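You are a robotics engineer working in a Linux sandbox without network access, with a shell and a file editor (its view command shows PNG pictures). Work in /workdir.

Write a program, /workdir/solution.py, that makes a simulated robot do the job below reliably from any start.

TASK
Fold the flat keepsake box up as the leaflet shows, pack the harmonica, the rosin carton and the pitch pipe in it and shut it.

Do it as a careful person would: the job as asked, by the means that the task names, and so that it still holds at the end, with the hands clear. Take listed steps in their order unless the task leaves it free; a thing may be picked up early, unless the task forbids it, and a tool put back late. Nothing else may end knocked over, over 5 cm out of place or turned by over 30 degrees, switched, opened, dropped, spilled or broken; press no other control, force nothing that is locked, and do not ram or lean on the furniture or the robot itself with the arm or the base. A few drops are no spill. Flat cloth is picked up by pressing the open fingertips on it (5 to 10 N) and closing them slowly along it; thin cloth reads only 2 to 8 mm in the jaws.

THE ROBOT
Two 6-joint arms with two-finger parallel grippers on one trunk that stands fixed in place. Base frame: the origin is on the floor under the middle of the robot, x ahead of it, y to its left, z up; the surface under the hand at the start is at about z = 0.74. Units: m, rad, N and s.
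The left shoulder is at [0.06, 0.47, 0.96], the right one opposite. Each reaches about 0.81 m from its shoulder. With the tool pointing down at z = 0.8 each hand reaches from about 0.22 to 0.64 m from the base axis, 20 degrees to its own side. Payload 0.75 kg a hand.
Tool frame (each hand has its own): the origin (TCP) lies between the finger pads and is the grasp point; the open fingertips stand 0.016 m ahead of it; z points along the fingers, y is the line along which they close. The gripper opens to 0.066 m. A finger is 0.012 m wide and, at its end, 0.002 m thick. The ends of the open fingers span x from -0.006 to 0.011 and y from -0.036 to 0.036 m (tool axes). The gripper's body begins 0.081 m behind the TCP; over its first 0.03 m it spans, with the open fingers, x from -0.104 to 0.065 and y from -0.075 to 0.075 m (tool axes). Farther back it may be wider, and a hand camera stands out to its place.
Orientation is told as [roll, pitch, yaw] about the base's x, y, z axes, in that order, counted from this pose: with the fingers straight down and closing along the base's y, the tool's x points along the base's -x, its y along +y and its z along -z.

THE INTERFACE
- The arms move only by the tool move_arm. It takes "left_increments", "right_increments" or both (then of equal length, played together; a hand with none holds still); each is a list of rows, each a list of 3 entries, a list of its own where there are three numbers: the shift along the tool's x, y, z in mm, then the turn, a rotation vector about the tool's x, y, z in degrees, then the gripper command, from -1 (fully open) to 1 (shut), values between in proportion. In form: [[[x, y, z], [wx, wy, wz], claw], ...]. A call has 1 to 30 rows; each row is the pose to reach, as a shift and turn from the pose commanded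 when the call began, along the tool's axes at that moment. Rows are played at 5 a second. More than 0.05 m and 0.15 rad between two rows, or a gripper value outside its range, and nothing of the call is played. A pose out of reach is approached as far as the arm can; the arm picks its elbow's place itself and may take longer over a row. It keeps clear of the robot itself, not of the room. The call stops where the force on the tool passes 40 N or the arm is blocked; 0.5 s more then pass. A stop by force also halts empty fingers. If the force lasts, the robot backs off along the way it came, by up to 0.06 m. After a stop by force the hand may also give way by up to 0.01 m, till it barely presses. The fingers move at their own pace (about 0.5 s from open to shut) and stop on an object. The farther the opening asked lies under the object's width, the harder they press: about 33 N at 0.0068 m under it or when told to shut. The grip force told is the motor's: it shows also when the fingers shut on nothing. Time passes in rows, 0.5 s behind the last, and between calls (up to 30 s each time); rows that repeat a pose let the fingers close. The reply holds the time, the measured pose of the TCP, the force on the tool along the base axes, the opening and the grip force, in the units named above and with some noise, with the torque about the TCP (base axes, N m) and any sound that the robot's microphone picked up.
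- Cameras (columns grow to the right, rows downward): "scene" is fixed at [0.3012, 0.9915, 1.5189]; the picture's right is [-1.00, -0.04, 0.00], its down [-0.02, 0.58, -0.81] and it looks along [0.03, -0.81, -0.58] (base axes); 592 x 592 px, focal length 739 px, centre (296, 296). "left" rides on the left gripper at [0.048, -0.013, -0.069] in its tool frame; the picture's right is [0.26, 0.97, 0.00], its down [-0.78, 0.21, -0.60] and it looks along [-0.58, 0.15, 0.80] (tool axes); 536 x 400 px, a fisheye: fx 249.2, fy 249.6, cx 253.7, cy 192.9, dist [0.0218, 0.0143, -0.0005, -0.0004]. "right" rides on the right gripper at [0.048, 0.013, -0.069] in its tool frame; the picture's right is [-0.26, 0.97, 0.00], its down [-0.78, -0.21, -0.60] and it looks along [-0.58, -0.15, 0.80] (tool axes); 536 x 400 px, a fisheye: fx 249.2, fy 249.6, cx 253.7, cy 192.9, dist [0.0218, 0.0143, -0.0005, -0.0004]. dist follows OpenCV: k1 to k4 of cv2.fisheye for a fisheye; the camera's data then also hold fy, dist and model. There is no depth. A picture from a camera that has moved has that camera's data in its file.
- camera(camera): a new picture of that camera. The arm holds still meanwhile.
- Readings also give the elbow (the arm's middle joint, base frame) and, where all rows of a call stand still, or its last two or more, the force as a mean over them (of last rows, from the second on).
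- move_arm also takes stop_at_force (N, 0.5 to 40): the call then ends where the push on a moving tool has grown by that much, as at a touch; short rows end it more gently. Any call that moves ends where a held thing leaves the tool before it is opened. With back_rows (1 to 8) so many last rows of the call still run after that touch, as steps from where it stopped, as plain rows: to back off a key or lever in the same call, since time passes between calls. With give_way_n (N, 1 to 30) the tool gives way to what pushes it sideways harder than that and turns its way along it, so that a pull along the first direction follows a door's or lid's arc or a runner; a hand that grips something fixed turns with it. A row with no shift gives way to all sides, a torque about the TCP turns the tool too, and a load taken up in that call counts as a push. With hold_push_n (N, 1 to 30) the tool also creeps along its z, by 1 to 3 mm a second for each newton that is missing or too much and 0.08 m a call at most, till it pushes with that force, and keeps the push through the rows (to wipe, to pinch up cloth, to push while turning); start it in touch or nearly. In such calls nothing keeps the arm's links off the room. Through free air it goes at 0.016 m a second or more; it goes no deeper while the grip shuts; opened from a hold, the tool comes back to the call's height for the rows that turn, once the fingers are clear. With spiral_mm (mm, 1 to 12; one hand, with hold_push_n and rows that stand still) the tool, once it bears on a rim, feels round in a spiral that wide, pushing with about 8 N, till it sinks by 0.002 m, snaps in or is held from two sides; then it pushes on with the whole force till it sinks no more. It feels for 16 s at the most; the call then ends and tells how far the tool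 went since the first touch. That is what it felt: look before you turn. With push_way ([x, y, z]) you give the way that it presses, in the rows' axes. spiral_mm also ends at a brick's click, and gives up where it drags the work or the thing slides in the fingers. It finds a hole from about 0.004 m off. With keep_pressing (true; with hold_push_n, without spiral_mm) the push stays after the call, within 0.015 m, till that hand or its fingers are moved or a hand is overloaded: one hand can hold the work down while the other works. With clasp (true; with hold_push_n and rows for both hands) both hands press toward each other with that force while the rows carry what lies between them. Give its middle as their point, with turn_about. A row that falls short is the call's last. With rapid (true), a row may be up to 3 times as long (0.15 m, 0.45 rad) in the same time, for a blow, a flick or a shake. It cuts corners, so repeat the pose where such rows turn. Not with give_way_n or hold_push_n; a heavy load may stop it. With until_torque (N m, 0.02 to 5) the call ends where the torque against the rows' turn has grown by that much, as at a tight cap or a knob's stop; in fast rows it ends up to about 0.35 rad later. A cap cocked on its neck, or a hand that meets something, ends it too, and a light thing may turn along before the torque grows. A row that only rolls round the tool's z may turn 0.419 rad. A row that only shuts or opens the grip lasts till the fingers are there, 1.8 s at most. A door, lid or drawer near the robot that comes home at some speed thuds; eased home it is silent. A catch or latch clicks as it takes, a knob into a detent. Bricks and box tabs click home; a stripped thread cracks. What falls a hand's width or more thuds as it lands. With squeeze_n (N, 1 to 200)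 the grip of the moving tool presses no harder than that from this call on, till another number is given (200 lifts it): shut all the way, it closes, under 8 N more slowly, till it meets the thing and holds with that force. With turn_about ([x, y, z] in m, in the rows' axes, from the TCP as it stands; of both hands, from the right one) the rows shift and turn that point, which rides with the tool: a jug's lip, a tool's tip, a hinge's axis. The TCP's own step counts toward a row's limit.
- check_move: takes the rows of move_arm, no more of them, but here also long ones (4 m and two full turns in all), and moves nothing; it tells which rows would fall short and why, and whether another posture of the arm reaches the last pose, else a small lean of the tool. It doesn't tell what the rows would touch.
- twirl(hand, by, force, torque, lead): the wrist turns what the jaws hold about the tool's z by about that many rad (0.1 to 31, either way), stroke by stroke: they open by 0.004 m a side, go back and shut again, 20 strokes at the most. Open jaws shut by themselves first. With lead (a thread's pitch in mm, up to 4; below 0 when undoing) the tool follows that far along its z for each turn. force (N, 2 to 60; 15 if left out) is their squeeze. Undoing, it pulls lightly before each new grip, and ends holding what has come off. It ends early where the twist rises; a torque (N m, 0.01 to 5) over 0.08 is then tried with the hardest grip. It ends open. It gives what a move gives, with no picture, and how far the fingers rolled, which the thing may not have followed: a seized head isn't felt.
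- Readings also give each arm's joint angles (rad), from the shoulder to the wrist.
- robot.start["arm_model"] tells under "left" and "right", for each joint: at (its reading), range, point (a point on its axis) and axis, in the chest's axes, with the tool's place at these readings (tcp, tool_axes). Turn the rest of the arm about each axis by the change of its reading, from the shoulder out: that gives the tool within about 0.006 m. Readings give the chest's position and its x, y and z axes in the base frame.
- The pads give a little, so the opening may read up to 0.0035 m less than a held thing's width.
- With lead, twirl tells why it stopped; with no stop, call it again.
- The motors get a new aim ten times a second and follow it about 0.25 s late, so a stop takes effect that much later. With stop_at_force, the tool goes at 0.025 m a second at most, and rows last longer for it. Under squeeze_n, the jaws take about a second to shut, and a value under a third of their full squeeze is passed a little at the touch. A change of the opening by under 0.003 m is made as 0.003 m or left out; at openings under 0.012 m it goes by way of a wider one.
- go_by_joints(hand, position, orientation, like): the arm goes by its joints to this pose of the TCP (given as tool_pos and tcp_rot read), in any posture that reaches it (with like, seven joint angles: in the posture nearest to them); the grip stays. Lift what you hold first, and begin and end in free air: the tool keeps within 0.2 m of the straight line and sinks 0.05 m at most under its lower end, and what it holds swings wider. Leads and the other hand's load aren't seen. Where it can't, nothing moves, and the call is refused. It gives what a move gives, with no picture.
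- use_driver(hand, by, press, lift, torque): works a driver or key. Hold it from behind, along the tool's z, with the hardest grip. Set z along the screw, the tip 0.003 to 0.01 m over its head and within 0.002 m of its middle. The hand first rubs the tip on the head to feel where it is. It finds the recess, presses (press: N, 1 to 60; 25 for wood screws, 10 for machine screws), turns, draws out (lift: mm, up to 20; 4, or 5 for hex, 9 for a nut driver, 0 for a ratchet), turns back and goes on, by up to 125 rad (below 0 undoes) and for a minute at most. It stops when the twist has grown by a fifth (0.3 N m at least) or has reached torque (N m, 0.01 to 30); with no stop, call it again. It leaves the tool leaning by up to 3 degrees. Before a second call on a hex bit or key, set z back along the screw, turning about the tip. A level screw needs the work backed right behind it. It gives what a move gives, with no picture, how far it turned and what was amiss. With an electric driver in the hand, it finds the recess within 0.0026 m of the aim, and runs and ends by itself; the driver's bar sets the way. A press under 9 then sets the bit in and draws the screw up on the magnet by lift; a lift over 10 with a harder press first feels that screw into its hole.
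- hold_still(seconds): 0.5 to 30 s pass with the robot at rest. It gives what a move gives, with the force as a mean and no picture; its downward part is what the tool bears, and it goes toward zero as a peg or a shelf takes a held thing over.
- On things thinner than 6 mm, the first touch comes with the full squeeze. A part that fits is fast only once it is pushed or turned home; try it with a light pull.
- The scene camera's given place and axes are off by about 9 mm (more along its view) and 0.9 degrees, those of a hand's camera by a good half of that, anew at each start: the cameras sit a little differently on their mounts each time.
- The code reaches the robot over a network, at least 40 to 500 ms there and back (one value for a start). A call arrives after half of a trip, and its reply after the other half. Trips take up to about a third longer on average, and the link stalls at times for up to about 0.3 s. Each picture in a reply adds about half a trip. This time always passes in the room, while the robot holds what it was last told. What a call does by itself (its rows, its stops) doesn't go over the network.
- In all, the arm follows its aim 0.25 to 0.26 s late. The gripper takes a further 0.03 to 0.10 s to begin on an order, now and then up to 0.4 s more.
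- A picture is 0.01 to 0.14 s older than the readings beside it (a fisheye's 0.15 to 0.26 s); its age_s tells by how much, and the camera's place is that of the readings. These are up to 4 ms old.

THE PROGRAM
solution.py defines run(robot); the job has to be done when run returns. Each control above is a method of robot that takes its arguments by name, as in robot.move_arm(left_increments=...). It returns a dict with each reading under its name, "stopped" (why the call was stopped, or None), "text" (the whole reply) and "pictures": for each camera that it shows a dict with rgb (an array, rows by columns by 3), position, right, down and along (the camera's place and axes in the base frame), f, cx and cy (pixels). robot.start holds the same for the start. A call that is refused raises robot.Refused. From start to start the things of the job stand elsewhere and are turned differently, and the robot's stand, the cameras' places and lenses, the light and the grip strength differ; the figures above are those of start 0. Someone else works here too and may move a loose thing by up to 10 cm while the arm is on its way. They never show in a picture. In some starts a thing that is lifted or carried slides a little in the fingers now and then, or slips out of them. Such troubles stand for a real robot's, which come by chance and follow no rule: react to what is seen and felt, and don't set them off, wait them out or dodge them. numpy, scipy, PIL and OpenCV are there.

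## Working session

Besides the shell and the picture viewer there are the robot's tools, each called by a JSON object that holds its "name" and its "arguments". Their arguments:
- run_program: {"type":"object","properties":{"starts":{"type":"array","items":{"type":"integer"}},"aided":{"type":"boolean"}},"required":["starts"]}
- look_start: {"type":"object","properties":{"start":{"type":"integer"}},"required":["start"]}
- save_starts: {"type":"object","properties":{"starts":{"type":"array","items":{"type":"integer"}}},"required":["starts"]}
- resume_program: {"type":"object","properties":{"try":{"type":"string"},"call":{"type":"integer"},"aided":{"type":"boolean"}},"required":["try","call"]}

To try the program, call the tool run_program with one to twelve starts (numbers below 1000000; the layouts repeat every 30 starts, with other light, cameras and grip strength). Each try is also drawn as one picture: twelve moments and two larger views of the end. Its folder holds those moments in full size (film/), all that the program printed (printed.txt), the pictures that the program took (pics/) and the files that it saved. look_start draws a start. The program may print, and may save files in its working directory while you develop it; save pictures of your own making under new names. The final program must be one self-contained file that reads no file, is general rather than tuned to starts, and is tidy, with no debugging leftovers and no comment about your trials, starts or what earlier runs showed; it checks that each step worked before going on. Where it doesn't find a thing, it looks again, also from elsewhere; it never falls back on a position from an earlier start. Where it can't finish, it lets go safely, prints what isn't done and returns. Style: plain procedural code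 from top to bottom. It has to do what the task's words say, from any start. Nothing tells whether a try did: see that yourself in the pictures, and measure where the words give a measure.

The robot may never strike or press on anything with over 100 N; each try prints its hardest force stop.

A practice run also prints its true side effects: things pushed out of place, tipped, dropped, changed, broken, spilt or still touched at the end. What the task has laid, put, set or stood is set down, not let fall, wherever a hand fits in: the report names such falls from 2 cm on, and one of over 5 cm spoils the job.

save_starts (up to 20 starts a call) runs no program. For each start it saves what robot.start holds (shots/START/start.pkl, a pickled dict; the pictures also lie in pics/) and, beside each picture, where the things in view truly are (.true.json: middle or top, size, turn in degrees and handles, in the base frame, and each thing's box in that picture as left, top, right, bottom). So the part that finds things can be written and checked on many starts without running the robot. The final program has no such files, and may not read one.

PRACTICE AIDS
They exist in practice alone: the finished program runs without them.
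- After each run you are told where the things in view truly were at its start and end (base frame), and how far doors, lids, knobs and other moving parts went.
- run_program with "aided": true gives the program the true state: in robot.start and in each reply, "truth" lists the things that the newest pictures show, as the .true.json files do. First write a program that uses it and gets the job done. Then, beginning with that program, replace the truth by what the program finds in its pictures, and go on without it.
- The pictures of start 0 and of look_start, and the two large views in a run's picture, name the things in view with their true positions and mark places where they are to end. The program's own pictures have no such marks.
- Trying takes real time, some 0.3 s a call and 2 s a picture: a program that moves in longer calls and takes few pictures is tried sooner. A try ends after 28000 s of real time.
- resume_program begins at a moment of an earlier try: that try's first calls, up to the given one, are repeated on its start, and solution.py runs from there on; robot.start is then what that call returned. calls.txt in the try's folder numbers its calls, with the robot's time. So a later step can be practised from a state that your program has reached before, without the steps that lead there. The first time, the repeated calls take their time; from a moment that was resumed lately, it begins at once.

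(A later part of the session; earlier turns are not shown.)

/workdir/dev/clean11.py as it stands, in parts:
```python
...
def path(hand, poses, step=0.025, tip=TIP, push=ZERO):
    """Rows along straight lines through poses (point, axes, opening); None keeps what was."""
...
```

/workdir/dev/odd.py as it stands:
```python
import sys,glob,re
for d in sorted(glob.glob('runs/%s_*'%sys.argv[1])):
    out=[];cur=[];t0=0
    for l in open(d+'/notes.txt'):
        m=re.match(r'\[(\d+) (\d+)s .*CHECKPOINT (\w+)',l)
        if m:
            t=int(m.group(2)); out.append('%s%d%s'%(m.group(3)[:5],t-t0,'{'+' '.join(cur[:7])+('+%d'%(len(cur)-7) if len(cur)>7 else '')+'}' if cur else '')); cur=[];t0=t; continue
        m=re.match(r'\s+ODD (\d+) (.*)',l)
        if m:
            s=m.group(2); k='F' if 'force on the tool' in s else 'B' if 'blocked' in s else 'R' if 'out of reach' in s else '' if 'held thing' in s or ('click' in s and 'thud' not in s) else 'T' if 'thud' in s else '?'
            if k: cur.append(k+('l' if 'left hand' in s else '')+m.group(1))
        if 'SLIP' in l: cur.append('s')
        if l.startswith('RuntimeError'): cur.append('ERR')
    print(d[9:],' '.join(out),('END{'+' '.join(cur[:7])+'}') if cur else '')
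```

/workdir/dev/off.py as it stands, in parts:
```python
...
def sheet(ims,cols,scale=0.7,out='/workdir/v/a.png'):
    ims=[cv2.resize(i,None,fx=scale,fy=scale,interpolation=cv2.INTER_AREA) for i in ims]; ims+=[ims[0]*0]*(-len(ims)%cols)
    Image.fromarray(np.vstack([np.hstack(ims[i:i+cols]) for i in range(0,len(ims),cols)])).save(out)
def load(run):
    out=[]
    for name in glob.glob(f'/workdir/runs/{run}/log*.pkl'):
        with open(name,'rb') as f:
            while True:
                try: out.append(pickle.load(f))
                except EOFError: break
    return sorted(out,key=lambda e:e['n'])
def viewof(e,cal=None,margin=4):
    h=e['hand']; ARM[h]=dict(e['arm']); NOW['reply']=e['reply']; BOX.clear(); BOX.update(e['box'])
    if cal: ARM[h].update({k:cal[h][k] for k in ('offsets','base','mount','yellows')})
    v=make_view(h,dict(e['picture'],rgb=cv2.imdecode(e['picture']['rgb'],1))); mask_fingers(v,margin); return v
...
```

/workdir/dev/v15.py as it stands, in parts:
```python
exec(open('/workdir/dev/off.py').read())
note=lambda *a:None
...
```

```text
truly, parts that move: flat keepsake box inner wall turns from 90 (shut) to 0 (open) degrees: 0 at the start, 0 to 123.7 on the way, 90.9 at the end; flat keepsake box wall top turns from 90 (shut) to 0 (open) degrees: -0 at the start, -0.1 to 89.8 on the way, 88.3 at the end; flat keepsake box front wall turns from 90 (shut) to 0 (open) degrees: -0 at the start, -2.2 to 91 on the way, 89.4 at the end; flat keepsake box right side turns from 90 (shut) to 0 (open) degrees: 0 at the start, 0 to 158.4 on the way, 89.4 at the end; flat keepsake box left front ear turns from 90 (shut) to 0 (open) degrees: -0 at the start, -58.8 to 104.8 on the way, 89.6 at the end; flat keepsake box right front ear turns from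 90 (shut) to 0 (open) degrees: -0 at the start, -71.7 to 104.3 on the way, 89.6 at the end; flat keepsake box right back ear turns from 90 (shut) to 0 (open) degrees: 0 at the start, -71.7 to 172 on the way, 96.4 at the end; flat keepsake box back wall turns from 90 (shut) to 0 (open) degrees: -0 at the start, -1.6 to 90.6 on the way, 90.6 at the end
DONE back wall=91 lid=91 flap=90 far wing=88 near wing=88 [ 0.36  -0.038 17.   ]

start 185: the program ran to its end; ended at 2288 s after 1101 calls; force stops 5, the hardest at 52 N; side effects: none; picture: runs/087_start185/film.png
truly, at the start (base frame, m): flat keepsake box middle [0.328, -0.158, 0.741], turned -175.0 degrees; harmonica middle [0.484, 0.183, 0.749], turned 78.0 degrees; flat keepsake box inside top [0.328, -0.159, 0.743], turned -175.0 degrees; rosin carton middle [0.355, 0.29, 0.749], turned 174.0 degrees; pitch pipe middle [0.283, 0.122, 0.748], turned 171.0 degrees; flat keepsake box front wall middle [0.317, -0.036, 0.741], turned to -0.0 degrees (shut 90.0, open 0.0); flat keepsake box wall top middle [0.314, -0.007, 0.741], turned to -0.0 degrees (shut 90.0, open 0.0); flat keepsake box right front ear middle [0.2, -0.046, 0.741], turned to -0.0 degrees (shut 90.0, open 0.0); flat keepsake box inner wall middle [0.312, 0.021, 0.741], turned to 0.0 degrees (shut 90.0, open 0.0); flat keepsake box right side middle [0.211, -0.168, 0.741], turned to 0.0 degrees (shut 90.0, open 0.0); flat keepsake box left front ear middle [0.433, -0.025, 0.741], turned to -0.0 degrees (shut 90.0, open 0.0); flat keepsake box left side middle [0.444, -0.147, 0.741], turned to 0.0 degrees (shut 90.0, open 0.0); flat keepsake box back wall middle [0.339, -0.279, 0.741], turned to -0.0 degrees (shut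 90.0, open 0.0); flat keepsake box right back ear middle [0.222, -0.289, 0.741], turned to 0.0 degrees (shut 90.0, open 0.0); flat keepsake box left back ear middle [0.455, -0.268, 0.741], turned to 0.0 degrees (shut 90.0, open 0.0)
truly, at the end (base frame, m): flat keepsake box middle [0.363, -0.044, 0.741], turned -168.0 degrees; flat keepsake box inside top [0.363, -0.045, 0.743], turned -168.0 degrees; flat keepsake box wall top middle [0.343, 0.048, 0.793], turned to 88.7 degrees (shut 90.0, open 0.0); flat keepsake box front wall middle [0.342, 0.051, 0.767], turned to 89.4 degrees (shut 90.0, open 0.0); flat keepsake box inner wall middle [0.344, 0.044, 0.768], turned to 90.5 degrees (shut 90.0, open 0.0); flat keepsake box lid flap middle [0.344, 0.041, 0.77], turned to 90.6 degrees (shut 90.0, open 0.0); flat keepsake box right back ear middle [0.321, -0.146, 0.767], turned to 95.7 degrees (shut 90.0, open 0.0); flat keepsake box back wall middle [0.384, -0.138, 0.767], turned to 90.6 degrees (shut 90.0, open 0.0); flat keepsake box lid middle [0.364, -0.048, 0.792], turned to 89.8 degrees (shut 90.0, open 0.0); flat keepsake box left lid wing middle [0.449, -0.026, 0.772], turned to 87.8 degrees (shut 90.0, open 0.0); flat keepsake box left side middle [0.453, -0.024, 0.767], turned to 89.3 degrees (shut 90.0, open 0.0); flat keepsake box right lid wing middle [0.278, -0.064, 0.772], turned to 87.8 degrees (shut 90.0, open 0.0); flat keepsake box right side middle [0.273, -0.064, 0.767], turned to 89.3 degrees (shut 90.0, open 0.0)
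truly, parts that move: flat keepsake box front wall turns from 90 (shut) to 0 (open) degrees: -0 at the start, -2.9 to 90.6 on the way, 89.4 at the end; flat keepsake box wall top turns from 90 (shut) to 0 (open) degrees: -0 at the start, -0.1 to 89.9 on the way, 88.7 at the end; flat keepsake box right front ear turns from 90 (shut) to 0 (open) degrees: -0 at the start, -59.6 to 105.4 on the way, 89.6 at the end; flat keepsake box inner wall turns from 90 (shut) to 0 (open) degrees: 0 at the start, 0 to 124.2 on the way, 90.5 at the end; flat keepsake box right side turns from 90 (shut) to 0 (open) degrees: 0 at the start, 0 to 154.9 on the way, 89.3 at the end; flat keepsake box left front ear turns from 90 (shut) to 0 (open) degrees: -0 at the start, -68.4 to 106 on the way, 89.6 at the end; flat keepsake box left side turns from 90 (shut) to 0 (open) degrees: 0 at the start, 0 to 157.1 on the way, 89.3 at the end; flat keepsake box back wall turns from 90 (shut) to 0 (open) degrees: -0 at the start, -1.3 to 90.7 on the way, 90.6 at the end
DONE back wall=91 lid=90 flap=91 far wing=88 near wing=88 [ 0.363 -0.044 12.   ]

start 186: the program ran to its end; ended at 1988 s after 1130 calls; force stops 4, the hardest at 40 N; side effects: none; picture: runs/087_start186/film.png
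truly, at the start (base frame, m): flat keepsake box middle [0.453, -0.253, 0.741], turned 169.0 degrees; harmonica middle [0.565, 0.125, 0.749], turned -166.0 degrees; flat keepsake box inside top [0.452, -0.254, 0.743], turned 169.0 degrees; rosin carton middle [0.31, 0.124, 0.749], turned 160.0 degrees; pitch pipe middle [0.54, 0.013, 0.748], turned -60.0 degrees; flat keepsake box right side middle [0.337, -0.231, 0.741], turned to 0.0 degrees (shut 90.0, open 0.0); flat keepsake box right back ear middle [0.315, -0.351, 0.741], turned to 0.0 degrees (shut 90.0, open 0.0); flat keepsake box back wall middle [0.43, -0.373, 0.741], turned to -0.0 degrees (shut 90.0, open 0.0); flat keepsake box right front ear middle [0.36, -0.111, 0.741], turned to -0.0 degrees (shut 90.0, open 0.0); flat keepsake box front wall middle [0.475, -0.132, 0.741], turned to -0.0 degrees (shut 90.0, open 0.0); flat keepsake box left side middle [0.568, -0.274, 0.741], turned to 0.0 degrees (shut 90.0, open 0.0); flat keepsake box wall top middle [0.48, -0.104, 0.741], turned to -0.0 degrees (shut 90.0, open 0.0); flat keepsake box left back ear middle [0.545, -0.394, 0.741], turned to 0.0 degrees (shut 90.0, open 0.0); flat keepsake box inner wall middle [0.486, -0.076, 0.741], turned to 0.0 degrees (shut 90.0, open 0.0); flat keepsake box lid middle [0.408, -0.488, 0.741], turned to 0.0 degrees (shut 90.0, open 0.0); flat keepsake box right lid wing middle [0.303, -0.471, 0.741], turned to 0.0 degrees (shut 90.0, open 0.0)
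truly, at the end (base frame, m): flat keepsake box middle [0.368, -0.042, 0.741], turned -169.0 degrees; flat keepsake box inside top [0.368, -0.044, 0.743], turned -169.0 degrees; flat keepsake box wall top middle [0.349, 0.049, 0.793], turned to 89.8 degrees (shut 90.0, open 0.0); flat keepsake box front wall middle [0.349, 0.053, 0.767], turned to 89.4 degrees (shut 90.0, open 0.0); flat keepsake box inner wall middle [0.35, 0.046, 0.767], turned to 89.4 degrees (shut 90.0, open 0.0); flat keepsake box lid flap middle [0.351, 0.043, 0.768], turned to 89.8 degrees (shut 90.0, open 0.0); flat keepsake box right back ear middle [0.324, -0.143, 0.767], turned to 95.9 degrees (shut 90.0, open 0.0); flat keepsake box back wall middle [0.387, -0.137, 0.767], turned to 90.6 degrees (shut 90.0, open 0.0); flat keepsake box lid middle [0.369, -0.047, 0.791], turned to 90.6 degrees (shut 90.0, open 0.0); flat keepsake box left lid wing middle [0.454, -0.026, 0.77], turned to 87.9 degrees (shut 90.0, open 0.0); flat keepsake box left side middle [0.458, -0.024, 0.767], turned to 89.4 degrees (shut 90.0, open 0.0); flat keepsake box right lid wing middle [0.282, -0.061, 0.77], turned to 87.9 degrees (shut 90.0, open 0.0); flat keepsake box right side middle [0.278, -0.061, 0.767], turned to 89.4 degrees (shut 90.0, open 0.0)
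truly, parts that move: flat keepsake box right side turns from 90 (shut) to 0 (open) degrees: 0 at the start, 0 to 155.3 on the way, 89.4 at the end; flat keepsake box right back ear turns from 90 (shut) to 0 (open) degrees: 0 at the start, -60 to 172 on the way, 95.9 at the end; flat keepsake box back wall turns from 90 (shut) to 0 (open) degrees: -0 at the start, -1.3 to 90.6 on the way, 90.6 at the end; flat keepsake box right front ear turns from 90 (shut) to 0 (open) degrees: -0 at the start, -60 to 104.2 on the way, 89.6 at the end; flat keepsake box front wall turns from 90 (shut) to 0 (open) degrees: -0 at the start, -1.2 to 92.1 on the way, 89.4 at the end; flat keepsake box left side turns from 90 (shut) to 0 (open) degrees: 0 at the start, 0 to 157.7 on the way, 89.4 at the end; flat keepsake box wall top turns from 90 (shut) to 0 (open) degrees: -0 at the start, -0.1 to 91.1 on the way, 89.8 at the end; flat keepsake box left back ear turns from 90 (shut) to 0 (open) degrees: 0 at the start, -71.5 to 172 on the way, 94.7 at the end
DONE back wall=91 lid=91 flap=90 far wing=88 near wing=88 [ 0.368 -0.042 11.   ]

start 187: the program ran to its end; ended at 2093 s after 1174 calls; force stops 7, the hardest at 41 N; side effects: none; picture: runs/087_start187/film.png
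truly, at the start (base frame, m): flat keepsake box middle [0.469, -0.229, 0.741], turned 178.0 degrees; harmonica middle [0.629, 0.1, 0.749], turned -113.0 degrees; flat keepsake box inside top [0.469, -0.231, 0.743], turned 178.0 degrees; rosin carton middle [0.551, 0.075, 0.749], turned -156.0 degrees; pitch pipe middle [0.663, 0.234, 0.748], turned 153.0 degrees; flat keepsake box right side middle [0.352, -0.226, 0.741], turned to 0.0 degrees (shut 90.0, open 0.0); flat keepsake box right front ear middle [0.356, -0.104, 0.741], turned to -0.0 degrees (shut 90.0, open 0.0); flat keepsake box front wall middle [0.473, -0.107, 0.741], turned to -0.0 degrees (shut 90.0, open 0.0); flat keepsake box wall top middle [0.473, -0.078, 0.741], turned to -0.0 degrees (shut 90.0, open 0.0); flat keepsake box right back ear middle [0.349, -0.348, 0.741], turned to 0.0 degrees (shut 90.0, open 0.0); flat keepsake box inner wall middle [0.474, -0.05, 0.741], turned to 0.0 degrees (shut 90.0, open 0.0); flat keepsake box back wall middle [0.466, -0.352, 0.741], turned to -0.0 degrees (shut 90.0, open 0.0); folded recital t-shirt middle [0.509, 0.893, 0.792], turned -90.0 degrees; flat keepsake box left side middle [0.586, -0.233, 0.741], turned to 0.0 degrees (shut 90.0, open 0.0); folded recital t-shirt middle [0.51, 0.888, 0.771], turned -89.0 degrees; flat keepsake box left front ear middle [0.59, -0.11, 0.741], turned to -0.0 degrees (shut 90.0, open 0.0)
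truly, at the end (base frame, m): flat keepsake box middle [0.368, -0.034, 0.741], turned -168.0 degrees; flat keepsake box inside top [0.368, -0.035, 0.743], turned -168.0 degrees; flat keepsake box wall top middle [0.348, 0.058, 0.793], turned to 88.7 degrees (shut 90.0, open 0.0); flat keepsake box front wall middle [0.347, 0.061, 0.767], turned to 89.4 degrees (shut 90.0, open 0.0); flat keepsake box inner wall middle [0.349, 0.054, 0.768], turned to 90.5 degrees (shut 90.0, open 0.0); flat keepsake box lid flap middle [0.349, 0.051, 0.768], turned to 89.9 degrees (shut 90.0, open 0.0); flat keepsake box right back ear middle [0.325, -0.135, 0.767], turned to 96.4 degrees (shut 90.0, open 0.0); flat keepsake box back wall middle [0.388, -0.128, 0.767], turned to 90.6 degrees (shut 90.0, open 0.0); flat keepsake box lid middle [0.369, -0.038, 0.791], turned to 90.5 degrees (shut 90.0, open 0.0); flat keepsake box left lid wing middle [0.454, -0.017, 0.771], turned to 87.9 degrees (shut 90.0, open 0.0); flat keepsake box left side middle [0.457, -0.014, 0.767], turned to 89.4 degrees (shut 90.0, open 0.0); flat keepsake box right lid wing middle [0.282, -0.054, 0.771], turned to 87.9 degrees (shut 90.0, open 0.0); flat keepsake box right side middle [0.278, -0.053, 0.767], turned to 89.4 degrees (shut 90.0, open 0.0)
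truly, parts that move: flat keepsake box right side turns from 90 (shut) to 0 (open) degrees: 0 at the start, 0 to 156.3 on the way, 89.4 at the end; flat keepsake box right front ear turns from 90 (shut) to 0 (open) degrees: -0 at the start, -63.6 to 104.2 on the way, 89.6 at the end; flat keepsake box front wall turns from 90 (shut) to 0 (open) degrees: -0 at the start, -1.8 to 90.7 on the way, 89.4 at the end; flat keepsake box wall top turns from 90 (shut) to 0 (open) degrees: -0 at the start, -0.1 to 90.1 on the way, 88.7 at the end; flat keepsake box right back ear turns from 90 (shut) to 0 (open) degrees: 0 at the start, -63.6 to 172 on the way, 96.4 at the end; flat keepsake box inner wall turns from 90 (shut) to 0 (open) degrees: 0 at the start, 0 to 122.2 on the way, 90.5 at the end; flat keepsake box back wall turns from 90 (shut) to 0 (open) degrees: -0 at the start, -1.2 to 90.6 on the way, 90.6 at the end; flat keepsake box left side turns from 90 (shut) to 0 (open) degrees: 0 at the start, 0 to 161.7 on the way, 89.4 at the end
DONE back wall=91 lid=90 flap=90 far wing=88 near wing=88 [ 0.368 -0.034 12.   ]

start 189: the program ran to its end; ended at 2144 s after 1188 calls; force stops 5, the hardest at 53 N; side effects: none; picture: runs/087_start189/film.png
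truly, at the start (base frame, m): flat keepsake box middle [0.266, -0.166, 0.741], turned -176.0 degrees; harmonica middle [0.488, 0.268, 0.749], turned -59.0 degrees; flat keepsake box inside top [0.266, -0.167, 0.743], turned -176.0 degrees; rosin carton middle [0.448, 0.147, 0.749], turned 127.0 degrees; pitch pipe middle [0.295, 0.222, 0.748], turned 163.0 degrees; flat keepsake box front wall middle [0.257, -0.044, 0.741], turned to -0.0 degrees (shut 90.0, open 0.0); flat keepsake box wall top middle [0.255, -0.015, 0.741], turned to -0.0 degrees (shut 90.0, open 0.0); flat keepsake box inner wall middle [0.253, 0.013, 0.741], turned to 0.0 degrees (shut 90.0, open 0.0); flat keepsake box left front ear middle [0.374, -0.035, 0.741], turned to -0.0 degrees (shut 90.0, open 0.0); flat keepsake box left side middle [0.383, -0.158, 0.741], turned to 0.0 degrees (shut 90.0, open 0.0); flat keepsake box right side middle [0.149, -0.174, 0.741], turned to 0.0 degrees (shut 90.0, open 0.0); flat keepsake box back wall middle [0.274, -0.288, 0.741], turned to -0.0 degrees (shut 90.0, open 0.0); flat keepsake box left back ear middle [0.391, -0.279, 0.741], turned to 0.0 degrees (shut 90.0, open 0.0); box leaflet middle [0.609, -0.117, 0.873], turned -89.0 degrees; flat keepsake box right back ear middle [0.157, -0.295, 0.741], turned to 0.0 degrees (shut 90.0, open 0.0)
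truly, at the end (base frame, m): flat keepsake box middle [0.358, -0.043, 0.741], turned -167.0 degrees; flat keepsake box inside top [0.359, -0.045, 0.743], turned -167.0 degrees; flat keepsake box wall top middle [0.337, 0.048, 0.793], turned to 87.7 degrees (shut 90.0, open 0.0); flat keepsake box front wall middle [0.336, 0.051, 0.767], turned to 89.4 degrees (shut 90.0, open 0.0); flat keepsake box inner wall middle [0.338, 0.044, 0.768], turned to 91.4 degrees (shut 90.0, open 0.0); flat keepsake box lid flap middle [0.338, 0.041, 0.767], turned to 89.7 degrees (shut 90.0, open 0.0); flat keepsake box right back ear middle [0.317, -0.145, 0.767], turned to 96.5 degrees (shut 90.0, open 0.0); flat keepsake box back wall middle [0.38, -0.137, 0.767], turned to 90.6 degrees (shut 90.0, open 0.0); flat keepsake box lid middle [0.359, -0.047, 0.791], turned to 90.6 degrees (shut 90.0, open 0.0); flat keepsake box right lid wing middle [0.273, -0.065, 0.77], turned to 87.9 degrees (shut 90.0, open 0.0); flat keepsake box left lid wing middle [0.444, -0.024, 0.77], turned to 87.9 degrees (shut 90.0, open 0.0); flat keepsake box right side middle [0.269, -0.064, 0.767], turned to 89.5 degrees (shut 90.0, open 0.0); flat keepsake box left side middle [0.448, -0.022, 0.767], turned to 89.4 degrees (shut 90.0, open 0.0)
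truly, parts that move: flat keepsake box front wall turns from 90 (shut) to 0 (open) degrees: -0 at the start, -2.8 to 90.6 on the way, 89.4 at the end; flat keepsake box wall top turns from 90 (shut) to 0 (open) degrees: -0 at the start, -0.1 to 89.2 on the way, 87.7 at the end; flat keepsake box inner wall turns from 90 (shut) to 0 (open) degrees: 0 at the start, 0 to 124.4 on the way, 91.4 at the end; flat keepsake box left front ear turns from 90 (shut) to 0 (open) degrees: -0 at the start, -59.6 to 103 on the way, 89.6 at the end; flat keepsake box left side turns from 90 (shut) to 0 (open) degrees: 0 at the start, 0 to 155 on the way, 89.4 at the end; flat keepsake box right side turns from 90 (shut) to 0 (open) degrees: 0 at the start, 0 to 156 on the way, 89.5 at the end; flat keepsake box back wall turns from 90 (shut) to 0 (open) degrees: -0 at the start, -1.6 to 90.7 on the way, 90.6 at the end; flat keepsake box left back ear turns from 90 (shut) to 0 (open) degrees: 0 at the start, -59.5 to 172 on the way, 94.8 at the end
DONE back wall=91 lid=91 flap=90 far wing=88 near wing=88 [ 0.358 -0.043 13.   ]

start 191: the program ran to its end; ended at 2549 s after 1386 calls; force stops 4, the hardest at 40 N; side effects: none; picture: runs/087_start191/film.png
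truly, at the start (base frame, m): flat keepsake box middle [0.413, -0.086, 0.741], turned -170.0 degrees; harmonica middle [0.641, 0.084, 0.749], turned 33.0 degrees; flat keepsake box inside top [0.414, -0.088, 0.743], turned -170.0 degrees; rosin carton middle [0.408, 0.164, 0.749], turned -145.0 degrees; pitch pipe middle [0.508, 0.301, 0.748], turned 160.0 degrees; flat keepsake box right side middle [0.298, -0.107, 0.741], turned to 0.0 degrees (shut 90.0, open 0.0); flat keepsake box right front ear middle [0.277, 0.014, 0.741], turned to -0.0 degrees (shut 90.0, open 0.0); flat keepsake box front wall middle [0.392, 0.034, 0.741], turned to -0.0 degrees (shut 90.0, open 0.0); flat keepsake box right back ear middle [0.319, -0.226, 0.741], turned to 0.0 degrees (shut 90.0, open 0.0); flat keepsake box back wall middle [0.434, -0.207, 0.741], turned to -0.0 degrees (shut 90.0, open 0.0); flat keepsake box wall top middle [0.387, 0.062, 0.741], turned to -0.0 degrees (shut 90.0, open 0.0); flat keepsake box inner wall middle [0.383, 0.09, 0.741], turned to 0.0 degrees (shut 90.0, open 0.0); flat keepsake box left side middle [0.529, -0.066, 0.741], turned to 0.0 degrees (shut 90.0, open 0.0); flat keepsake box left front ear middle [0.508, 0.054, 0.741], turned to -0.0 degrees (shut 90.0, open 0.0); flat keepsake box left back ear middle [0.549, -0.186, 0.741], turned to 0.0 degrees (shut 90.0, open 0.0); flat keepsake box right lid wing middle [0.349, -0.344, 0.741], turned to 0.0 degrees (shut 90.0, open 0.0)
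truly, at the end (base frame, m): flat keepsake box middle [0.365, -0.042, 0.741], turned -165.0 degrees; flat keepsake box inside top [0.365, -0.044, 0.743], turned -165.0 degrees; flat keepsake box wall top middle [0.341, 0.049, 0.793], turned to 89.4 degrees (shut 90.0, open 0.0); flat keepsake box front wall middle [0.34, 0.052, 0.767], turned to 89.4 degrees (shut 90.0, open 0.0); flat keepsake box inner wall middle [0.342, 0.045, 0.767], turned to 89.8 degrees (shut 90.0, open 0.0); flat keepsake box lid flap middle [0.342, 0.042, 0.77], turned to 90.6 degrees (shut 90.0, open 0.0); flat keepsake box right back ear middle [0.327, -0.146, 0.767], turned to 95.5 degrees (shut 90.0, open 0.0); flat keepsake box back wall middle [0.389, -0.135, 0.767], turned to 90.6 degrees (shut 90.0, open 0.0); flat keepsake box lid middle [0.366, -0.046, 0.792], turned to 89.7 degrees (shut 90.0, open 0.0); flat keepsake box left lid wing middle [0.45, -0.02, 0.772], turned to 87.9 degrees (shut 90.0, open 0.0); flat keepsake box left side middle [0.453, -0.018, 0.767], turned to 89.3 degrees (shut 90.0, open 0.0); flat keepsake box right lid wing middle [0.28, -0.065, 0.772], turned to 87.8 degrees (shut 90.0, open 0.0); flat keepsake box right side middle [0.276, -0.065, 0.767], turned to 89.3 degrees (shut 90.0, open 0.0)
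truly, parts that move: flat keepsake box right side turns from 90 (shut) to 0 (open) degrees: 0 at the start, 0 to 154.8 on the way, 89.3 at the end; flat keepsake box right front ear turns from 90 (shut) to 0 (open) degrees: -0 at the start, -61.8 to 124.3 on the way, 89.6 at the end; flat keepsake box front wall turns from 90 (shut) to 0 (open) degrees: -0 at the start, -2.6 to 95.4 on the way, 89.4 at the end; flat keepsake box right back ear turns from 90 (shut) to 0 (open) degrees: 0 at the start, -61.7 to 172 on the way, 95.5 at the end; flat keepsake box back wall turns from 90 (shut) to 0 (open) degrees: -0 at the start, -1.5 to 90.7 on the way, 90.6 at the end; flat keepsake box wall top turns from 90 (shut) to 0 (open) degrees: -0 at the start, -0.1 to 90.5 on the way, 89.4 at the end; flat keepsake box inner wall turns from 90 (shut) to 0 (open) degrees: 0 at the start, 0 to 125 on the way, 89.8 at the end; flat keepsake box left side turns from 90 (shut) to 0 (open) degrees: 0 at the start, 0 to 157.4 on the way, 89.3 at the end
DONE back wall=91 lid=90 flap=91 far wing=88 near wing=88 [ 0.365 -0.042 15.   ]

start 192: the program ran to its end; ended at 2562 s after 1261 calls; force stops 3, the hardest at 40 N; side effects: none; picture: runs/087_start192/film.png
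truly, at the start (base frame, m): flat keepsake box middle [0.31, -0.047, 0.741], turned -146.0 degrees; harmonica middle [0.48, 0.153, 0.749], turned 68.0 degrees; flat keepsake box inside top [0.311, -0.049, 0.743], turned -146.0 degrees; rosin carton middle [0.387, 0.316, 0.749], turned 28.0 degrees; pitch pipe middle [0.274, 0.313, 0.748], turned 2.0 degrees; flat keepsake box left side middle [0.407, 0.019, 0.741], turned to 0.0 degrees (shut 90.0, open 0.0); flat keepsake box back wall middle [0.378, -0.148, 0.741], turned to -0.0 degrees (shut 90.0, open 0.0); flat keepsake box left back ear middle [0.475, -0.082, 0.741], turned to 0.0 degrees (shut 90.0, open 0.0); flat keepsake box front wall middle [0.241, 0.054, 0.741], turned to -0.0 degrees (shut 90.0, open 0.0); flat keepsake box right side middle [0.213, -0.113, 0.741], turned to 0.0 degrees (shut 90.0, open 0.0); flat keepsake box left front ear middle [0.338, 0.12, 0.741], turned to -0.0 degrees (shut 90.0, open 0.0); flat keepsake box wall top middle [0.225, 0.078, 0.741], turned to -0.0 degrees (shut 90.0, open 0.0); flat keepsake box right back ear middle [0.281, -0.214, 0.741], turned to 0.0 degrees (shut 90.0, open 0.0); flat keepsake box inner wall middle [0.209, 0.101, 0.741], turned to 0.0 degrees (shut 90.0, open 0.0); flat keepsake box right front ear middle [0.144, -0.011, 0.741], turned to -0.0 degrees (shut 90.0, open 0.0); flat keepsake box lid middle [0.444, -0.245, 0.741], turned to 0.0 degrees (shut 90.0, open 0.0)
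truly, at the end (base frame, m): flat keepsake box middle [0.363, -0.04, 0.741], turned -168.0 degrees; flat keepsake box inside top [0.364, -0.042, 0.743], turned -168.0 degrees; flat keepsake box wall top middle [0.344, 0.051, 0.793], turned to 90.2 degrees (shut 90.0, open 0.0); flat keepsake box front wall middle [0.343, 0.055, 0.767], turned to 89.4 degrees (shut 90.0, open 0.0); flat keepsake box inner wall middle [0.345, 0.048, 0.767], turned to 89.0 degrees (shut 90.0, open 0.0); flat keepsake box lid flap middle [0.346, 0.045, 0.771], turned to 90.9 degrees (shut 90.0, open 0.0); flat keepsake box right back ear middle [0.319, -0.141, 0.767], turned to 97.5 degrees (shut 90.0, open 0.0); flat keepsake box back wall middle [0.383, -0.134, 0.767], turned to 90.7 degrees (shut 90.0, open 0.0); flat keepsake box lid middle [0.364, -0.044, 0.792], turned to 89.4 degrees (shut 90.0, open 0.0); flat keepsake box left lid wing middle [0.449, -0.023, 0.772], turned to 87.8 degrees (shut 90.0, open 0.0); flat keepsake box left side middle [0.453, -0.021, 0.767], turned to 89.2 degrees (shut 90.0, open 0.0); flat keepsake box right lid wing middle [0.277, -0.059, 0.772], turned to 87.8 degrees (shut 90.0, open 0.0); flat keepsake box right side middle [0.273, -0.059, 0.767], turned to 89.2 degrees (shut 90.0, open 0.0)
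truly, parts that move: flat keepsake box left side turns from 90 (shut) to 0 (open) degrees: 0 at the start, 0 to 158.2 on the way, 89.2 at the end; flat keepsake box back wall turns from 90 (shut) to 0 (open) degrees: -0 at the start, -1.6 to 90.7 on the way, 90.7 at the end; flat keepsake box left back ear turns from 90 (shut) to 0 (open) degrees: 0 at the start, -68.5 to 172 on the way, 97.3 at the end; flat keepsake box front wall turns from 90 (shut) to 0 (open) degrees: -0 at the start, -0.9 to 90.8 on the way, 89.4 at the end; flat keepsake box right side turns from 90 (shut) to 0 (open) degrees: 0 at the start, 0 to 156.1 on the way, 89.2 at the end; flat keepsake box left front ear turns from 90 (shut) to 0 (open) degrees: -0 at the start, -68.6 to 103.6 on the way, 89.6 at the end; flat keepsake box wall top turns from 90 (shut) to 0 (open) degrees: -0 at the start, -0.1 to 90.9 on the way, 90.2 at the end; flat keepsake box right back ear turns from 90 (shut) to 0 (open) degrees: 0 at the start, -62.7 to 172 on the way, 97.5 at the end
DONE back wall=91 lid=89 flap=91 far wing=88 near wing=88 [ 0.363 -0.04  12.   ]

start 196: the program ran to its end; ended at 2224 s after 1216 calls; force stops 5, the hardest at 40 N; side effects: none; picture: runs/087_start196/film.png
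truly, at the start (base frame, m): flat keepsake box middle [0.344, -0.028, 0.741], turned -164.0 degrees; harmonica middle [0.583, 0.277, 0.749], turned -21.0 degrees; flat keepsake box inside top [0.345, -0.029, 0.743], turned -164.0 degrees; rosin carton middle [0.47, 0.33, 0.749], turned 22.0 degrees; pitch pipe middle [0.325, 0.27, 0.748], turned -123.0 degrees; flat keepsake box right side middle [0.231, -0.059, 0.741], turned to 0.0 degrees (shut 90.0, open 0.0); flat keepsake box front wall middle [0.311, 0.09, 0.741], turned to -0.0 degrees (shut 90.0, open 0.0); flat keepsake box right front ear middle [0.198, 0.059, 0.741], turned to -0.0 degrees (shut 90.0, open 0.0); flat keepsake box wall top middle [0.303, 0.118, 0.741], turned to -0.0 degrees (shut 90.0, open 0.0); flat keepsake box inner wall middle [0.295, 0.145, 0.741], turned to 0.0 degrees (shut 90.0, open 0.0); flat keepsake box left side middle [0.457, 0.004, 0.741], turned to 0.0 degrees (shut 90.0, open 0.0); flat keepsake box back wall middle [0.377, -0.145, 0.741], turned to -0.0 degrees (shut 90.0, open 0.0); flat keepsake box right back ear middle [0.264, -0.177, 0.741], turned to 0.0 degrees (shut 90.0, open 0.0); flat keepsake box left front ear middle [0.424, 0.122, 0.741], turned to -0.0 degrees (shut 90.0, open 0.0); flat keepsake box left back ear middle [0.49, -0.113, 0.741], turned to 0.0 degrees (shut 90.0, open 0.0); flat keepsake box lid middle [0.409, -0.258, 0.741], turned to 0.0 degrees (shut 90.0, open 0.0)
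truly, at the end (base frame, m): flat keepsake box middle [0.362, -0.042, 0.741], turned -165.0 degrees; flat keepsake box inside top [0.362, -0.043, 0.743], turned -165.0 degrees; flat keepsake box wall top middle [0.337, 0.049, 0.792], turned to 90.8 degrees (shut 90.0, open 0.0); flat keepsake box front wall middle [0.336, 0.052, 0.767], turned to 89.4 degrees (shut 90.0, open 0.0); flat keepsake box inner wall middle [0.338, 0.045, 0.767], turned to 88.4 degrees (shut 90.0, open 0.0); flat keepsake box lid flap middle [0.339, 0.042, 0.77], turned to 90.4 degrees (shut 90.0, open 0.0); flat keepsake box right back ear middle [0.324, -0.146, 0.767], turned to 95.6 degrees (shut 90.0, open 0.0); flat keepsake box back wall middle [0.387, -0.135, 0.767], turned to 90.6 degrees (shut 90.0, open 0.0); flat keepsake box lid middle [0.363, -0.046, 0.792], turned to 89.9 degrees (shut 90.0, open 0.0); flat keepsake box left lid wing middle [0.447, -0.02, 0.772], turned to 87.9 degrees (shut 90.0, open 0.0); flat keepsake box left side middle [0.45, -0.018, 0.767], turned to 89.3 degrees (shut 90.0, open 0.0); flat keepsake box right lid wing middle [0.277, -0.066, 0.772], turned to 87.9 degrees (shut 90.0, open 0.0); flat keepsake box right side middle [0.273, -0.066, 0.767], turned to 89.3 degrees (shut 90.0, open 0.0)
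truly, parts that move: flat keepsake box right side turns from 90 (shut) to 0 (open) degrees: 0 at the start, 0 to 153.5 on the way, 89.3 at the end; flat keepsake box front wall turns from 90 (shut) to 0 (open) degrees: -0 at the start, -1.7 to 90.7 on the way, 89.4 at the end; flat keepsake box right front ear turns from 90 (shut) to 0 (open) degrees: -0 at the start, -55.5 to 103.9 on the way, 89.6 at the end; flat keepsake box wall top turns from 90 (shut) to 0 (open) degrees: -0 at the start, -0.1 to 91.9 on the way, 90.8 at the end; flat keepsake box inner wall turns from 90 (shut) to 0 (open) degrees: 0 at the start, 0 to 124.1 on the way, 88.4 at the end; flat keepsake box left side turns from 90 (shut) to 0 (open) degrees: 0 at the start, 0 to 162.1 on the way, 89.3 at the end; flat keepsake box back wall turns from 90 (shut) to 0 (open) degrees: -0 at the start, -1.7 to 90.6 on the way, 90.6 at the end; flat keepsake box right back ear turns from 90 (shut) to 0 (open) degrees: 0 at the start, -55.5 to 172 on the way, 95.6 at the end
DONE back wall=91 lid=90 flap=90 far wing=88 near wing=88 [ 0.362 -0.042 15.   ]

start 197: the program ran to its end; ended at 2157 s after 1255 calls; force stops 8, the hardest at 41 N; side effects: none; picture: runs/087_start197/film.png
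truly, at the start (base frame, m): flat keepsake box middle [0.303, -0.132, 0.741], turned 165.0 degrees; harmonica middle [0.401, 0.162, 0.749], turned 164.0 degrees; flat keepsake box inside top [0.303, -0.134, 0.743], turned 165.0 degrees; rosin carton middle [0.276, 0.132, 0.749], turned -49.0 degrees; pitch pipe middle [0.276, 0.237, 0.748], turned 131.0 degrees; flat keepsake box inner wall middle [0.35, 0.042, 0.741], turned to 0.0 degrees (shut 90.0, open 0.0); flat keepsake box right side middle [0.19, -0.102, 0.741], turned to 0.0 degrees (shut 90.0, open 0.0); flat keepsake box wall top middle [0.342, 0.014, 0.741], turned to -0.0 degrees (shut 90.0, open 0.0); flat keepsake box front wall middle [0.335, -0.014, 0.741], turned to -0.0 degrees (shut 90.0, open 0.0); flat keepsake box back wall middle [0.271, -0.25, 0.741], turned to -0.0 degrees (shut 90.0, open 0.0); flat keepsake box right front ear middle [0.222, 0.017, 0.741], turned to -0.0 degrees (shut 90.0, open 0.0); flat keepsake box right back ear middle [0.158, -0.219, 0.741], turned to 0.0 degrees (shut 90.0, open 0.0); flat keepsake box left side middle [0.416, -0.162, 0.741], turned to 0.0 degrees (shut 90.0, open 0.0); flat keepsake box left front ear middle [0.448, -0.044, 0.741], turned to -0.0 degrees (shut 90.0, open 0.0); flat keepsake box left back ear middle [0.384, -0.28, 0.741], turned to 0.0 degrees (shut 90.0, open 0.0); flat keepsake box lid middle [0.241, -0.363, 0.741], turned to 0.0 degrees (shut 90.0, open 0.0)
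truly, at the end (base frame, m): flat keepsake box middle [0.358, -0.046, 0.741], turned -166.0 degrees; flat keepsake box inside top [0.359, -0.047, 0.743], turned -166.0 degrees; flat keepsake box wall top middle [0.335, 0.045, 0.792], turned to 90.8 degrees (shut 90.0, open 0.0); flat keepsake box front wall middle [0.334, 0.048, 0.767], turned to 89.4 degrees (shut 90.0, open 0.0); flat keepsake box inner wall middle [0.336, 0.041, 0.767], turned to 88.4 degrees (shut 90.0, open 0.0); flat keepsake box lid flap middle [0.337, 0.038, 0.77], turned to 90.5 degrees (shut 90.0, open 0.0); flat keepsake box right back ear middle [0.319, -0.149, 0.767], turned to 94.7 degrees (shut 90.0, open 0.0); flat keepsake box back wall middle [0.382, -0.139, 0.767], turned to 90.6 degrees (shut 90.0, open 0.0); flat keepsake box lid middle [0.359, -0.05, 0.792], turned to 89.8 degrees (shut 90.0, open 0.0); flat keepsake box left lid wing middle [0.443, -0.025, 0.772], turned to 87.8 degrees (shut 90.0, open 0.0); flat keepsake box left side middle [0.447, -0.023, 0.767], turned to 89.3 degrees (shut 90.0, open 0.0); flat keepsake box right lid wing middle [0.273, -0.068, 0.772], turned to 87.9 degrees (shut 90.0, open 0.0); flat keepsake box right side middle [0.269, -0.068, 0.767], turned to 89.3 degrees (shut 90.0, open 0.0)
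truly, parts that move: flat keepsake box inner wall turns from 90 (shut) to 0 (open) degrees: 0 at the start, 0 to 121.4 on the way, 88.4 at the end; flat keepsake box right side turns from 90 (shut) to 0 (open) degrees: 0 at the start, 0 to 155 on the way, 89.3 at the end; flat keepsake box wall top turns from 90 (shut) to 0 (open) degrees: -0 at the start, -0.1 to 91.1 on the way, 90.8 at the end; flat keepsake box front wall turns from 90 (shut) to 0 (open) degrees: -0 at the start, -2.7 to 90.5 on the way, 89.4 at the end; flat keepsake box back wall turns from 90 (shut) to 0 (open) degrees: -0 at the start, -1.2 to 90.6 on the way, 90.6 at the end; flat keepsake box right front ear turns from 90 (shut) to 0 (open) degrees: -0 at the start, -61.3 to 105.6 on the way, 89.6 at the end; flat keepsake box right back ear turns from 90 (shut) to 0 (open) degrees: 0 at the start, -61.2 to 172 on the way, 94.7 at the end; flat keepsake box left side turns from 90 (shut) to 0 (open) degrees: 0 at the start, 0 to 153.6 on the way, 89.3 at the end
DONE back wall=91 lid=90 flap=90 far wing=88 near wing=88 [ 0.358 -0.046 14.   ]

start 199: the program ran to its end; ended at 2024 s after 1104 calls; force stops 5, the hardest at 42 N; side effects: none; picture: runs/087_start199/film.png
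truly, at the start (base frame, m): flat keepsake box middle [0.386, -0.026, 0.741], turned 179.0 degrees; harmonica middle [0.341, 0.387, 0.749], turned -59.0 degrees; flat keepsake box inside top [0.386, -0.027, 0.743], turned 179.0 degrees; rosin carton middle [0.276, 0.246, 0.749], turned -162.0 degrees; pitch pipe middle [0.443, 0.278, 0.748], turned 76.0 degrees; flat keepsake box right side middle [0.269, -0.023, 0.741], turned to 0.0 degrees (shut 90.0, open 0.0); flat keepsake box right front ear middle [0.272, 0.1, 0.741], turned to -0.0 degrees (shut 90.0, open 0.0); flat keepsake box front wall middle [0.389, 0.097, 0.741], turned to -0.0 degrees (shut 90.0, open 0.0); flat keepsake box wall top middle [0.39, 0.125, 0.741], turned to -0.0 degrees (shut 90.0, open 0.0); flat keepsake box right back ear middle [0.266, -0.144, 0.741], turned to 0.0 degrees (shut 90.0, open 0.0); flat keepsake box inner wall middle [0.39, 0.154, 0.741], turned to 0.0 degrees (shut 90.0, open 0.0); flat keepsake box back wall middle [0.383, -0.148, 0.741], turned to -0.0 degrees (shut 90.0, open 0.0); flat keepsake box left side middle [0.503, -0.029, 0.741], turned to 0.0 degrees (shut 90.0, open 0.0); flat keepsake box left front ear middle [0.506, 0.094, 0.741], turned to -0.0 degrees (shut 90.0, open 0.0); flat keepsake box left back ear middle [0.5, -0.15, 0.741], turned to 0.0 degrees (shut 90.0, open 0.0); flat keepsake box right lid wing middle [0.272, -0.265, 0.741], turned to 0.0 degrees (shut 90.0, open 0.0)
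truly, at the end (base frame, m): flat keepsake box middle [0.363, -0.042, 0.741], turned -168.0 degrees; flat keepsake box inside top [0.363, -0.043, 0.743], turned -168.0 degrees; flat keepsake box wall top middle [0.343, 0.05, 0.793], turned to 89.8 degrees (shut 90.0, open 0.0); flat keepsake box front wall middle [0.342, 0.053, 0.767], turned to 89.4 degrees (shut 90.0, open 0.0); flat keepsake box inner wall middle [0.344, 0.046, 0.767], turned to 89.4 degrees (shut 90.0, open 0.0); flat keepsake box lid flap middle [0.344, 0.043, 0.769], turned to 90.2 degrees (shut 90.0, open 0.0); flat keepsake box right back ear middle [0.32, -0.144, 0.767], turned to 94.6 degrees (shut 90.0, open 0.0); flat keepsake box back wall middle [0.383, -0.136, 0.767], turned to 90.6 degrees (shut 90.0, open 0.0); flat keepsake box lid middle [0.363, -0.046, 0.791], turned to 90.1 degrees (shut 90.0, open 0.0); flat keepsake box left lid wing middle [0.449, -0.024, 0.771], turned to 87.9 degrees (shut 90.0, open 0.0); flat keepsake box left side middle [0.452, -0.022, 0.767], turned to 89.3 degrees (shut 90.0, open 0.0); flat keepsake box right lid wing middle [0.277, -0.061, 0.771], turned to 87.9 degrees (shut 90.0, open 0.0); flat keepsake box right side middle [0.273, -0.061, 0.767], turned to 89.3 degrees (shut 90.0, open 0.0)
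truly, parts that move: flat keepsake box right side turns from 90 (shut) to 0 (open) degrees: 0 at the start, 0 to 153.5 on the way, 89.3 at the end; flat keepsake box right front ear turns from 90 (shut) to 0 (open) degrees: -0 at the start, -53.7 to 104.1 on the way, 89.6 at the end; flat keepsake box front wall turns from 90 (shut) to 0 (open) degrees: -0 at the start, -1.2 to 91.1 on the way, 89.4 at the end; flat keepsake box wall top turns from 90 (shut) to 0 (open) degrees: -0 at the start, -0.1 to 91 on the way, 89.8 at the end; flat keepsake box right back ear turns from 90 (shut) to 0 (open) degrees: 0 at the start, -53.6 to 172 on the way, 94.6 at the end; flat keepsake box inner wall turns from 90 (shut) to 0 (open) degrees: 0 at the start, 0 to 125.2 on the way, 89.4 at the end; flat keepsake box back wall turns from 90 (shut) to 0 (open) degrees: -0 at the start, -1.7 to 90.6 on the way, 90.6 at the end; flat keepsake box left side turns from 90 (shut) to 0 (open) degrees: 0 at the start, 0 to 151.7 on the way, 89.3 at the end
DONE back wall=91 lid=90 flap=90 far wing=88 near wing=88 [ 0.363 -0.042 12.   ]
```

```bash
cd /workdir; sed -n '/CHECKPOINT stand/,$p' runs/087_start180/notes.txt | grep -v "^  File\|^    \|^Traceback\|^$" | cut -c1-220 | head -30; python3 dev/odd.py 087 | cut -c1-200; python3 - <<'E'
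import sys; sys.path.insert(0,'/workdir/dev')
from off import *
L=[e for e in load('087_start180') if e['tag']=='pack']
ims=[]
for e in L[:9]:
    v=viewof(e); im=np.clip(v['rgb'],0,255).astype(np.uint8)[::-1,::-1].copy(); cv2.putText(im,str(e['n']),(5,15),0,0.55,(0,255,0),2); ims.append(im)
print(L[-1]['truth']['harmonica'])
sheet(ims,3,0.7)
E
```

```text
[1026 1845s 1793s] CHECKPOINT stand
[1029 1851s 1799s] hover harmonica 0.8343082 [0.403 0.232 0.74 ] [0.399, 0.234, 0.749]
[1029 1851s 1799s] pack harmonica 0.111 0.245 -0.059
[1033 1863s 1808s] closer left harmonica 0.76803625 [-1. -1.  0.]
[1037 1869s 1813s] grip harmonica w 26.2
   ODD 1038 ['stopped in row 5 (left hand): the held thing left the tool; the commanded pose is now the measured one'] [[1.3, -1.9, -0.6], [1.7, -0.2, 0.0]] carry>travel
[1038 1871s 1814s] carried harmonica False w 0.0
[1046 1887s 1827s] look 0.80 [ 0.365 -0.034 16.067] [-0.39  -1.921 -0.933] backW=35~2.7/36 lid=10~4.3/9 flap=84~1.5/86 farWg=61~1.4/62 nearWg=58~3.5/57
[1049 1893s 1832s] hover harmonica 0.31331417 [0.322 0.244 0.74 ] [0.403, 0.229, 0.754]
[1064 1919s 1854s] survey harmonica 0.437784 [0.699 0.07  0.74 ]
[1068 1928s 1860s] hover harmonica 0.5421122 [ 0.684 -0.014  0.74 ] [0.403, 0.229, 0.754]
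[1071 1932s 1864s] hover harmonica 0.5420771 [ 0.685 -0.011  0.74 ] [0.403, 0.229, 0.754]
[1071 1932s 1864s] pack harmonica 0.315 -0.067 -0.264
RuntimeError: the left hand cannot reach the harmonica
[1085 1963s 1885s]    guesses [(64348, np.float64(0.78), [35, 8, 84, 60, 59]), (64333, np.float64(0.78), [33, 11, 83, 60, 59])]
[1085 1963s 1885s] look 0.78 [ 0.365 -0.034 16.092] [ 0.165 -1.861 -0.908] backW=35~2.9/34 flap=84~1.5/86 farWg=60~1.5/62 nearWg=59~3.4/57 lid=8~4.6/9
[1088 1968s 1890s] hover harmonica 0.54300755 [ 0.685 -0.011  0.74 ] [0.403, 0.229, 0.754]
[1103 1994s 1910s] survey harmonica 0.44519404 [0.699 0.07  0.74 ]
[1106 2002s 1915s] hover harmonica 0.5419915 [ 0.685 -0.012  0.74 ] [0.403, 0.229, 0.754]
[1109 2006s 1918s] hover harmonica 0.5401843 [ 0.684 -0.014  0.74 ] [0.403, 0.229, 0.754]
[1109 2006s 1918s] pack harmonica 0.312 -0.069 -0.261
RuntimeError: the left hand cannot reach the harmonica
[1123 2036s 1939s]    guesses [(65035, np.float64(0.77), [35, 9, 84, 60, 58]), (65048, np.float64(0.76), [34, 11, 84, 60, 58])]
[1123 2036s 1939s] look 0.76 [ 0.365 -0.034 16.042] [-0.245 -1.979 -0.958] backW=34~2.8/34 lid=11~4.4/9 flap=84~1.6/86 farWg=60~1.5/62 nearWg=58~3.5/57
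[1126 2042s 1943s] hover harmonica 0.54337573 [ 0.685 -0.009  0.74 ] [0.403, 0.229, 0.754]
[1141 2067s 1962s] survey harmonica 0.45120043 [0.699 0.07  0.74 ]
[1145 2076s 1968s] hover harmonica 0.5447884 [ 0.685 -0.012  0.74 ] [0.403, 0.229, 0.754]
[1148 2080s 1972s] hover harmonica 0.5451681 [ 0.685 -0.009  0.74 ] [0.403, 0.229, 0.754]
[1148 2080s 1972s] pack harmonica 0.315 -0.065 -0.264
RuntimeError: the left hand cannot reach the harmonica
start180 calib123 room31 far330{s F224} near227{F321 s F350} ears208 front178 flap230{s F667} nwing136{s F789 s F820} fwing200{s} stand182 END{ERR ERR ERR}
start181 calib116 room29 far264{s} near260{s F325 F385} ears201 front167 flap153 nwing136{s} fwing153{s} stand174 pack155 shut132 
start183 calib116 room30 far296{s} near263{s F373} ears203 front172 flap191{s} nwing208{s s F803 F805 s} fwing187{s s} stand174 pack161 shut132 
start185 calib143 room35 far296{s} near267{F286} ears231 front240{F544} flap219{F638} nwing105{F735} fwing187{s F832} stand201 pack186 shut162 
start186 calib112 room30 far309{s} near261{F322 F412} ears201 front163 flap154{F668} nwing86{F752 s} fwing150{s} stand174 pack155 shut179 
start187 calib119 room31 far307{s F163} near224{F325 s F356 F389} ears203 front166 flap155{F644 F674} nwing91{F730} fwing226{s s} stand182 pack234 shut141 
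start189 calib118 room29 far343{s s} near273{F340 F432} ears205 front179 flap164{F697 F728} nwing91{s} fwing193{s F876} stand184 pack207 shut143 
start191 calib123 room39 far329{s F206 F248} near228{s} ears210 front265 flap208{s} nwing402{s s s s F893 s F954+1} fwing200{s s} stand183 pack201 shut146 
start192 calib137 room37 far520{s s} near317{F408 F438 F499} ears225 front194 flap226{s} nwing106{s} fwing176{s} stand200 pack246 shut163 
start196 calib121 room37 far344{s F259 F291} near222{s} ears200 front174 flap161{F648} nwing249{F726 s F812} fwing198{s} stand183 pack179 shut143 
start197 calib111 room29 far300{F119 F145 s F280} near305{F323 F413 F443} ears198 front164 flap240{s s F745} nwing139{F845 s} fwing150{s} stand174 pack156 shut177 
start199 calib120 room37 far298{s F264} near225{F305 F336} ears205 front226{s} flap154{F657} nwing94{s} fwing160{F834 s} stand183 pack163 shut145 
{'name': 'harmonica', 'centre': [0.403, 0.229, 0.754], 'size': [0.1, 0.027, 0.018], 'yaw': -90.0, 'tilt': 63, 'foot_top_z': [0.738, 0.77]}
```

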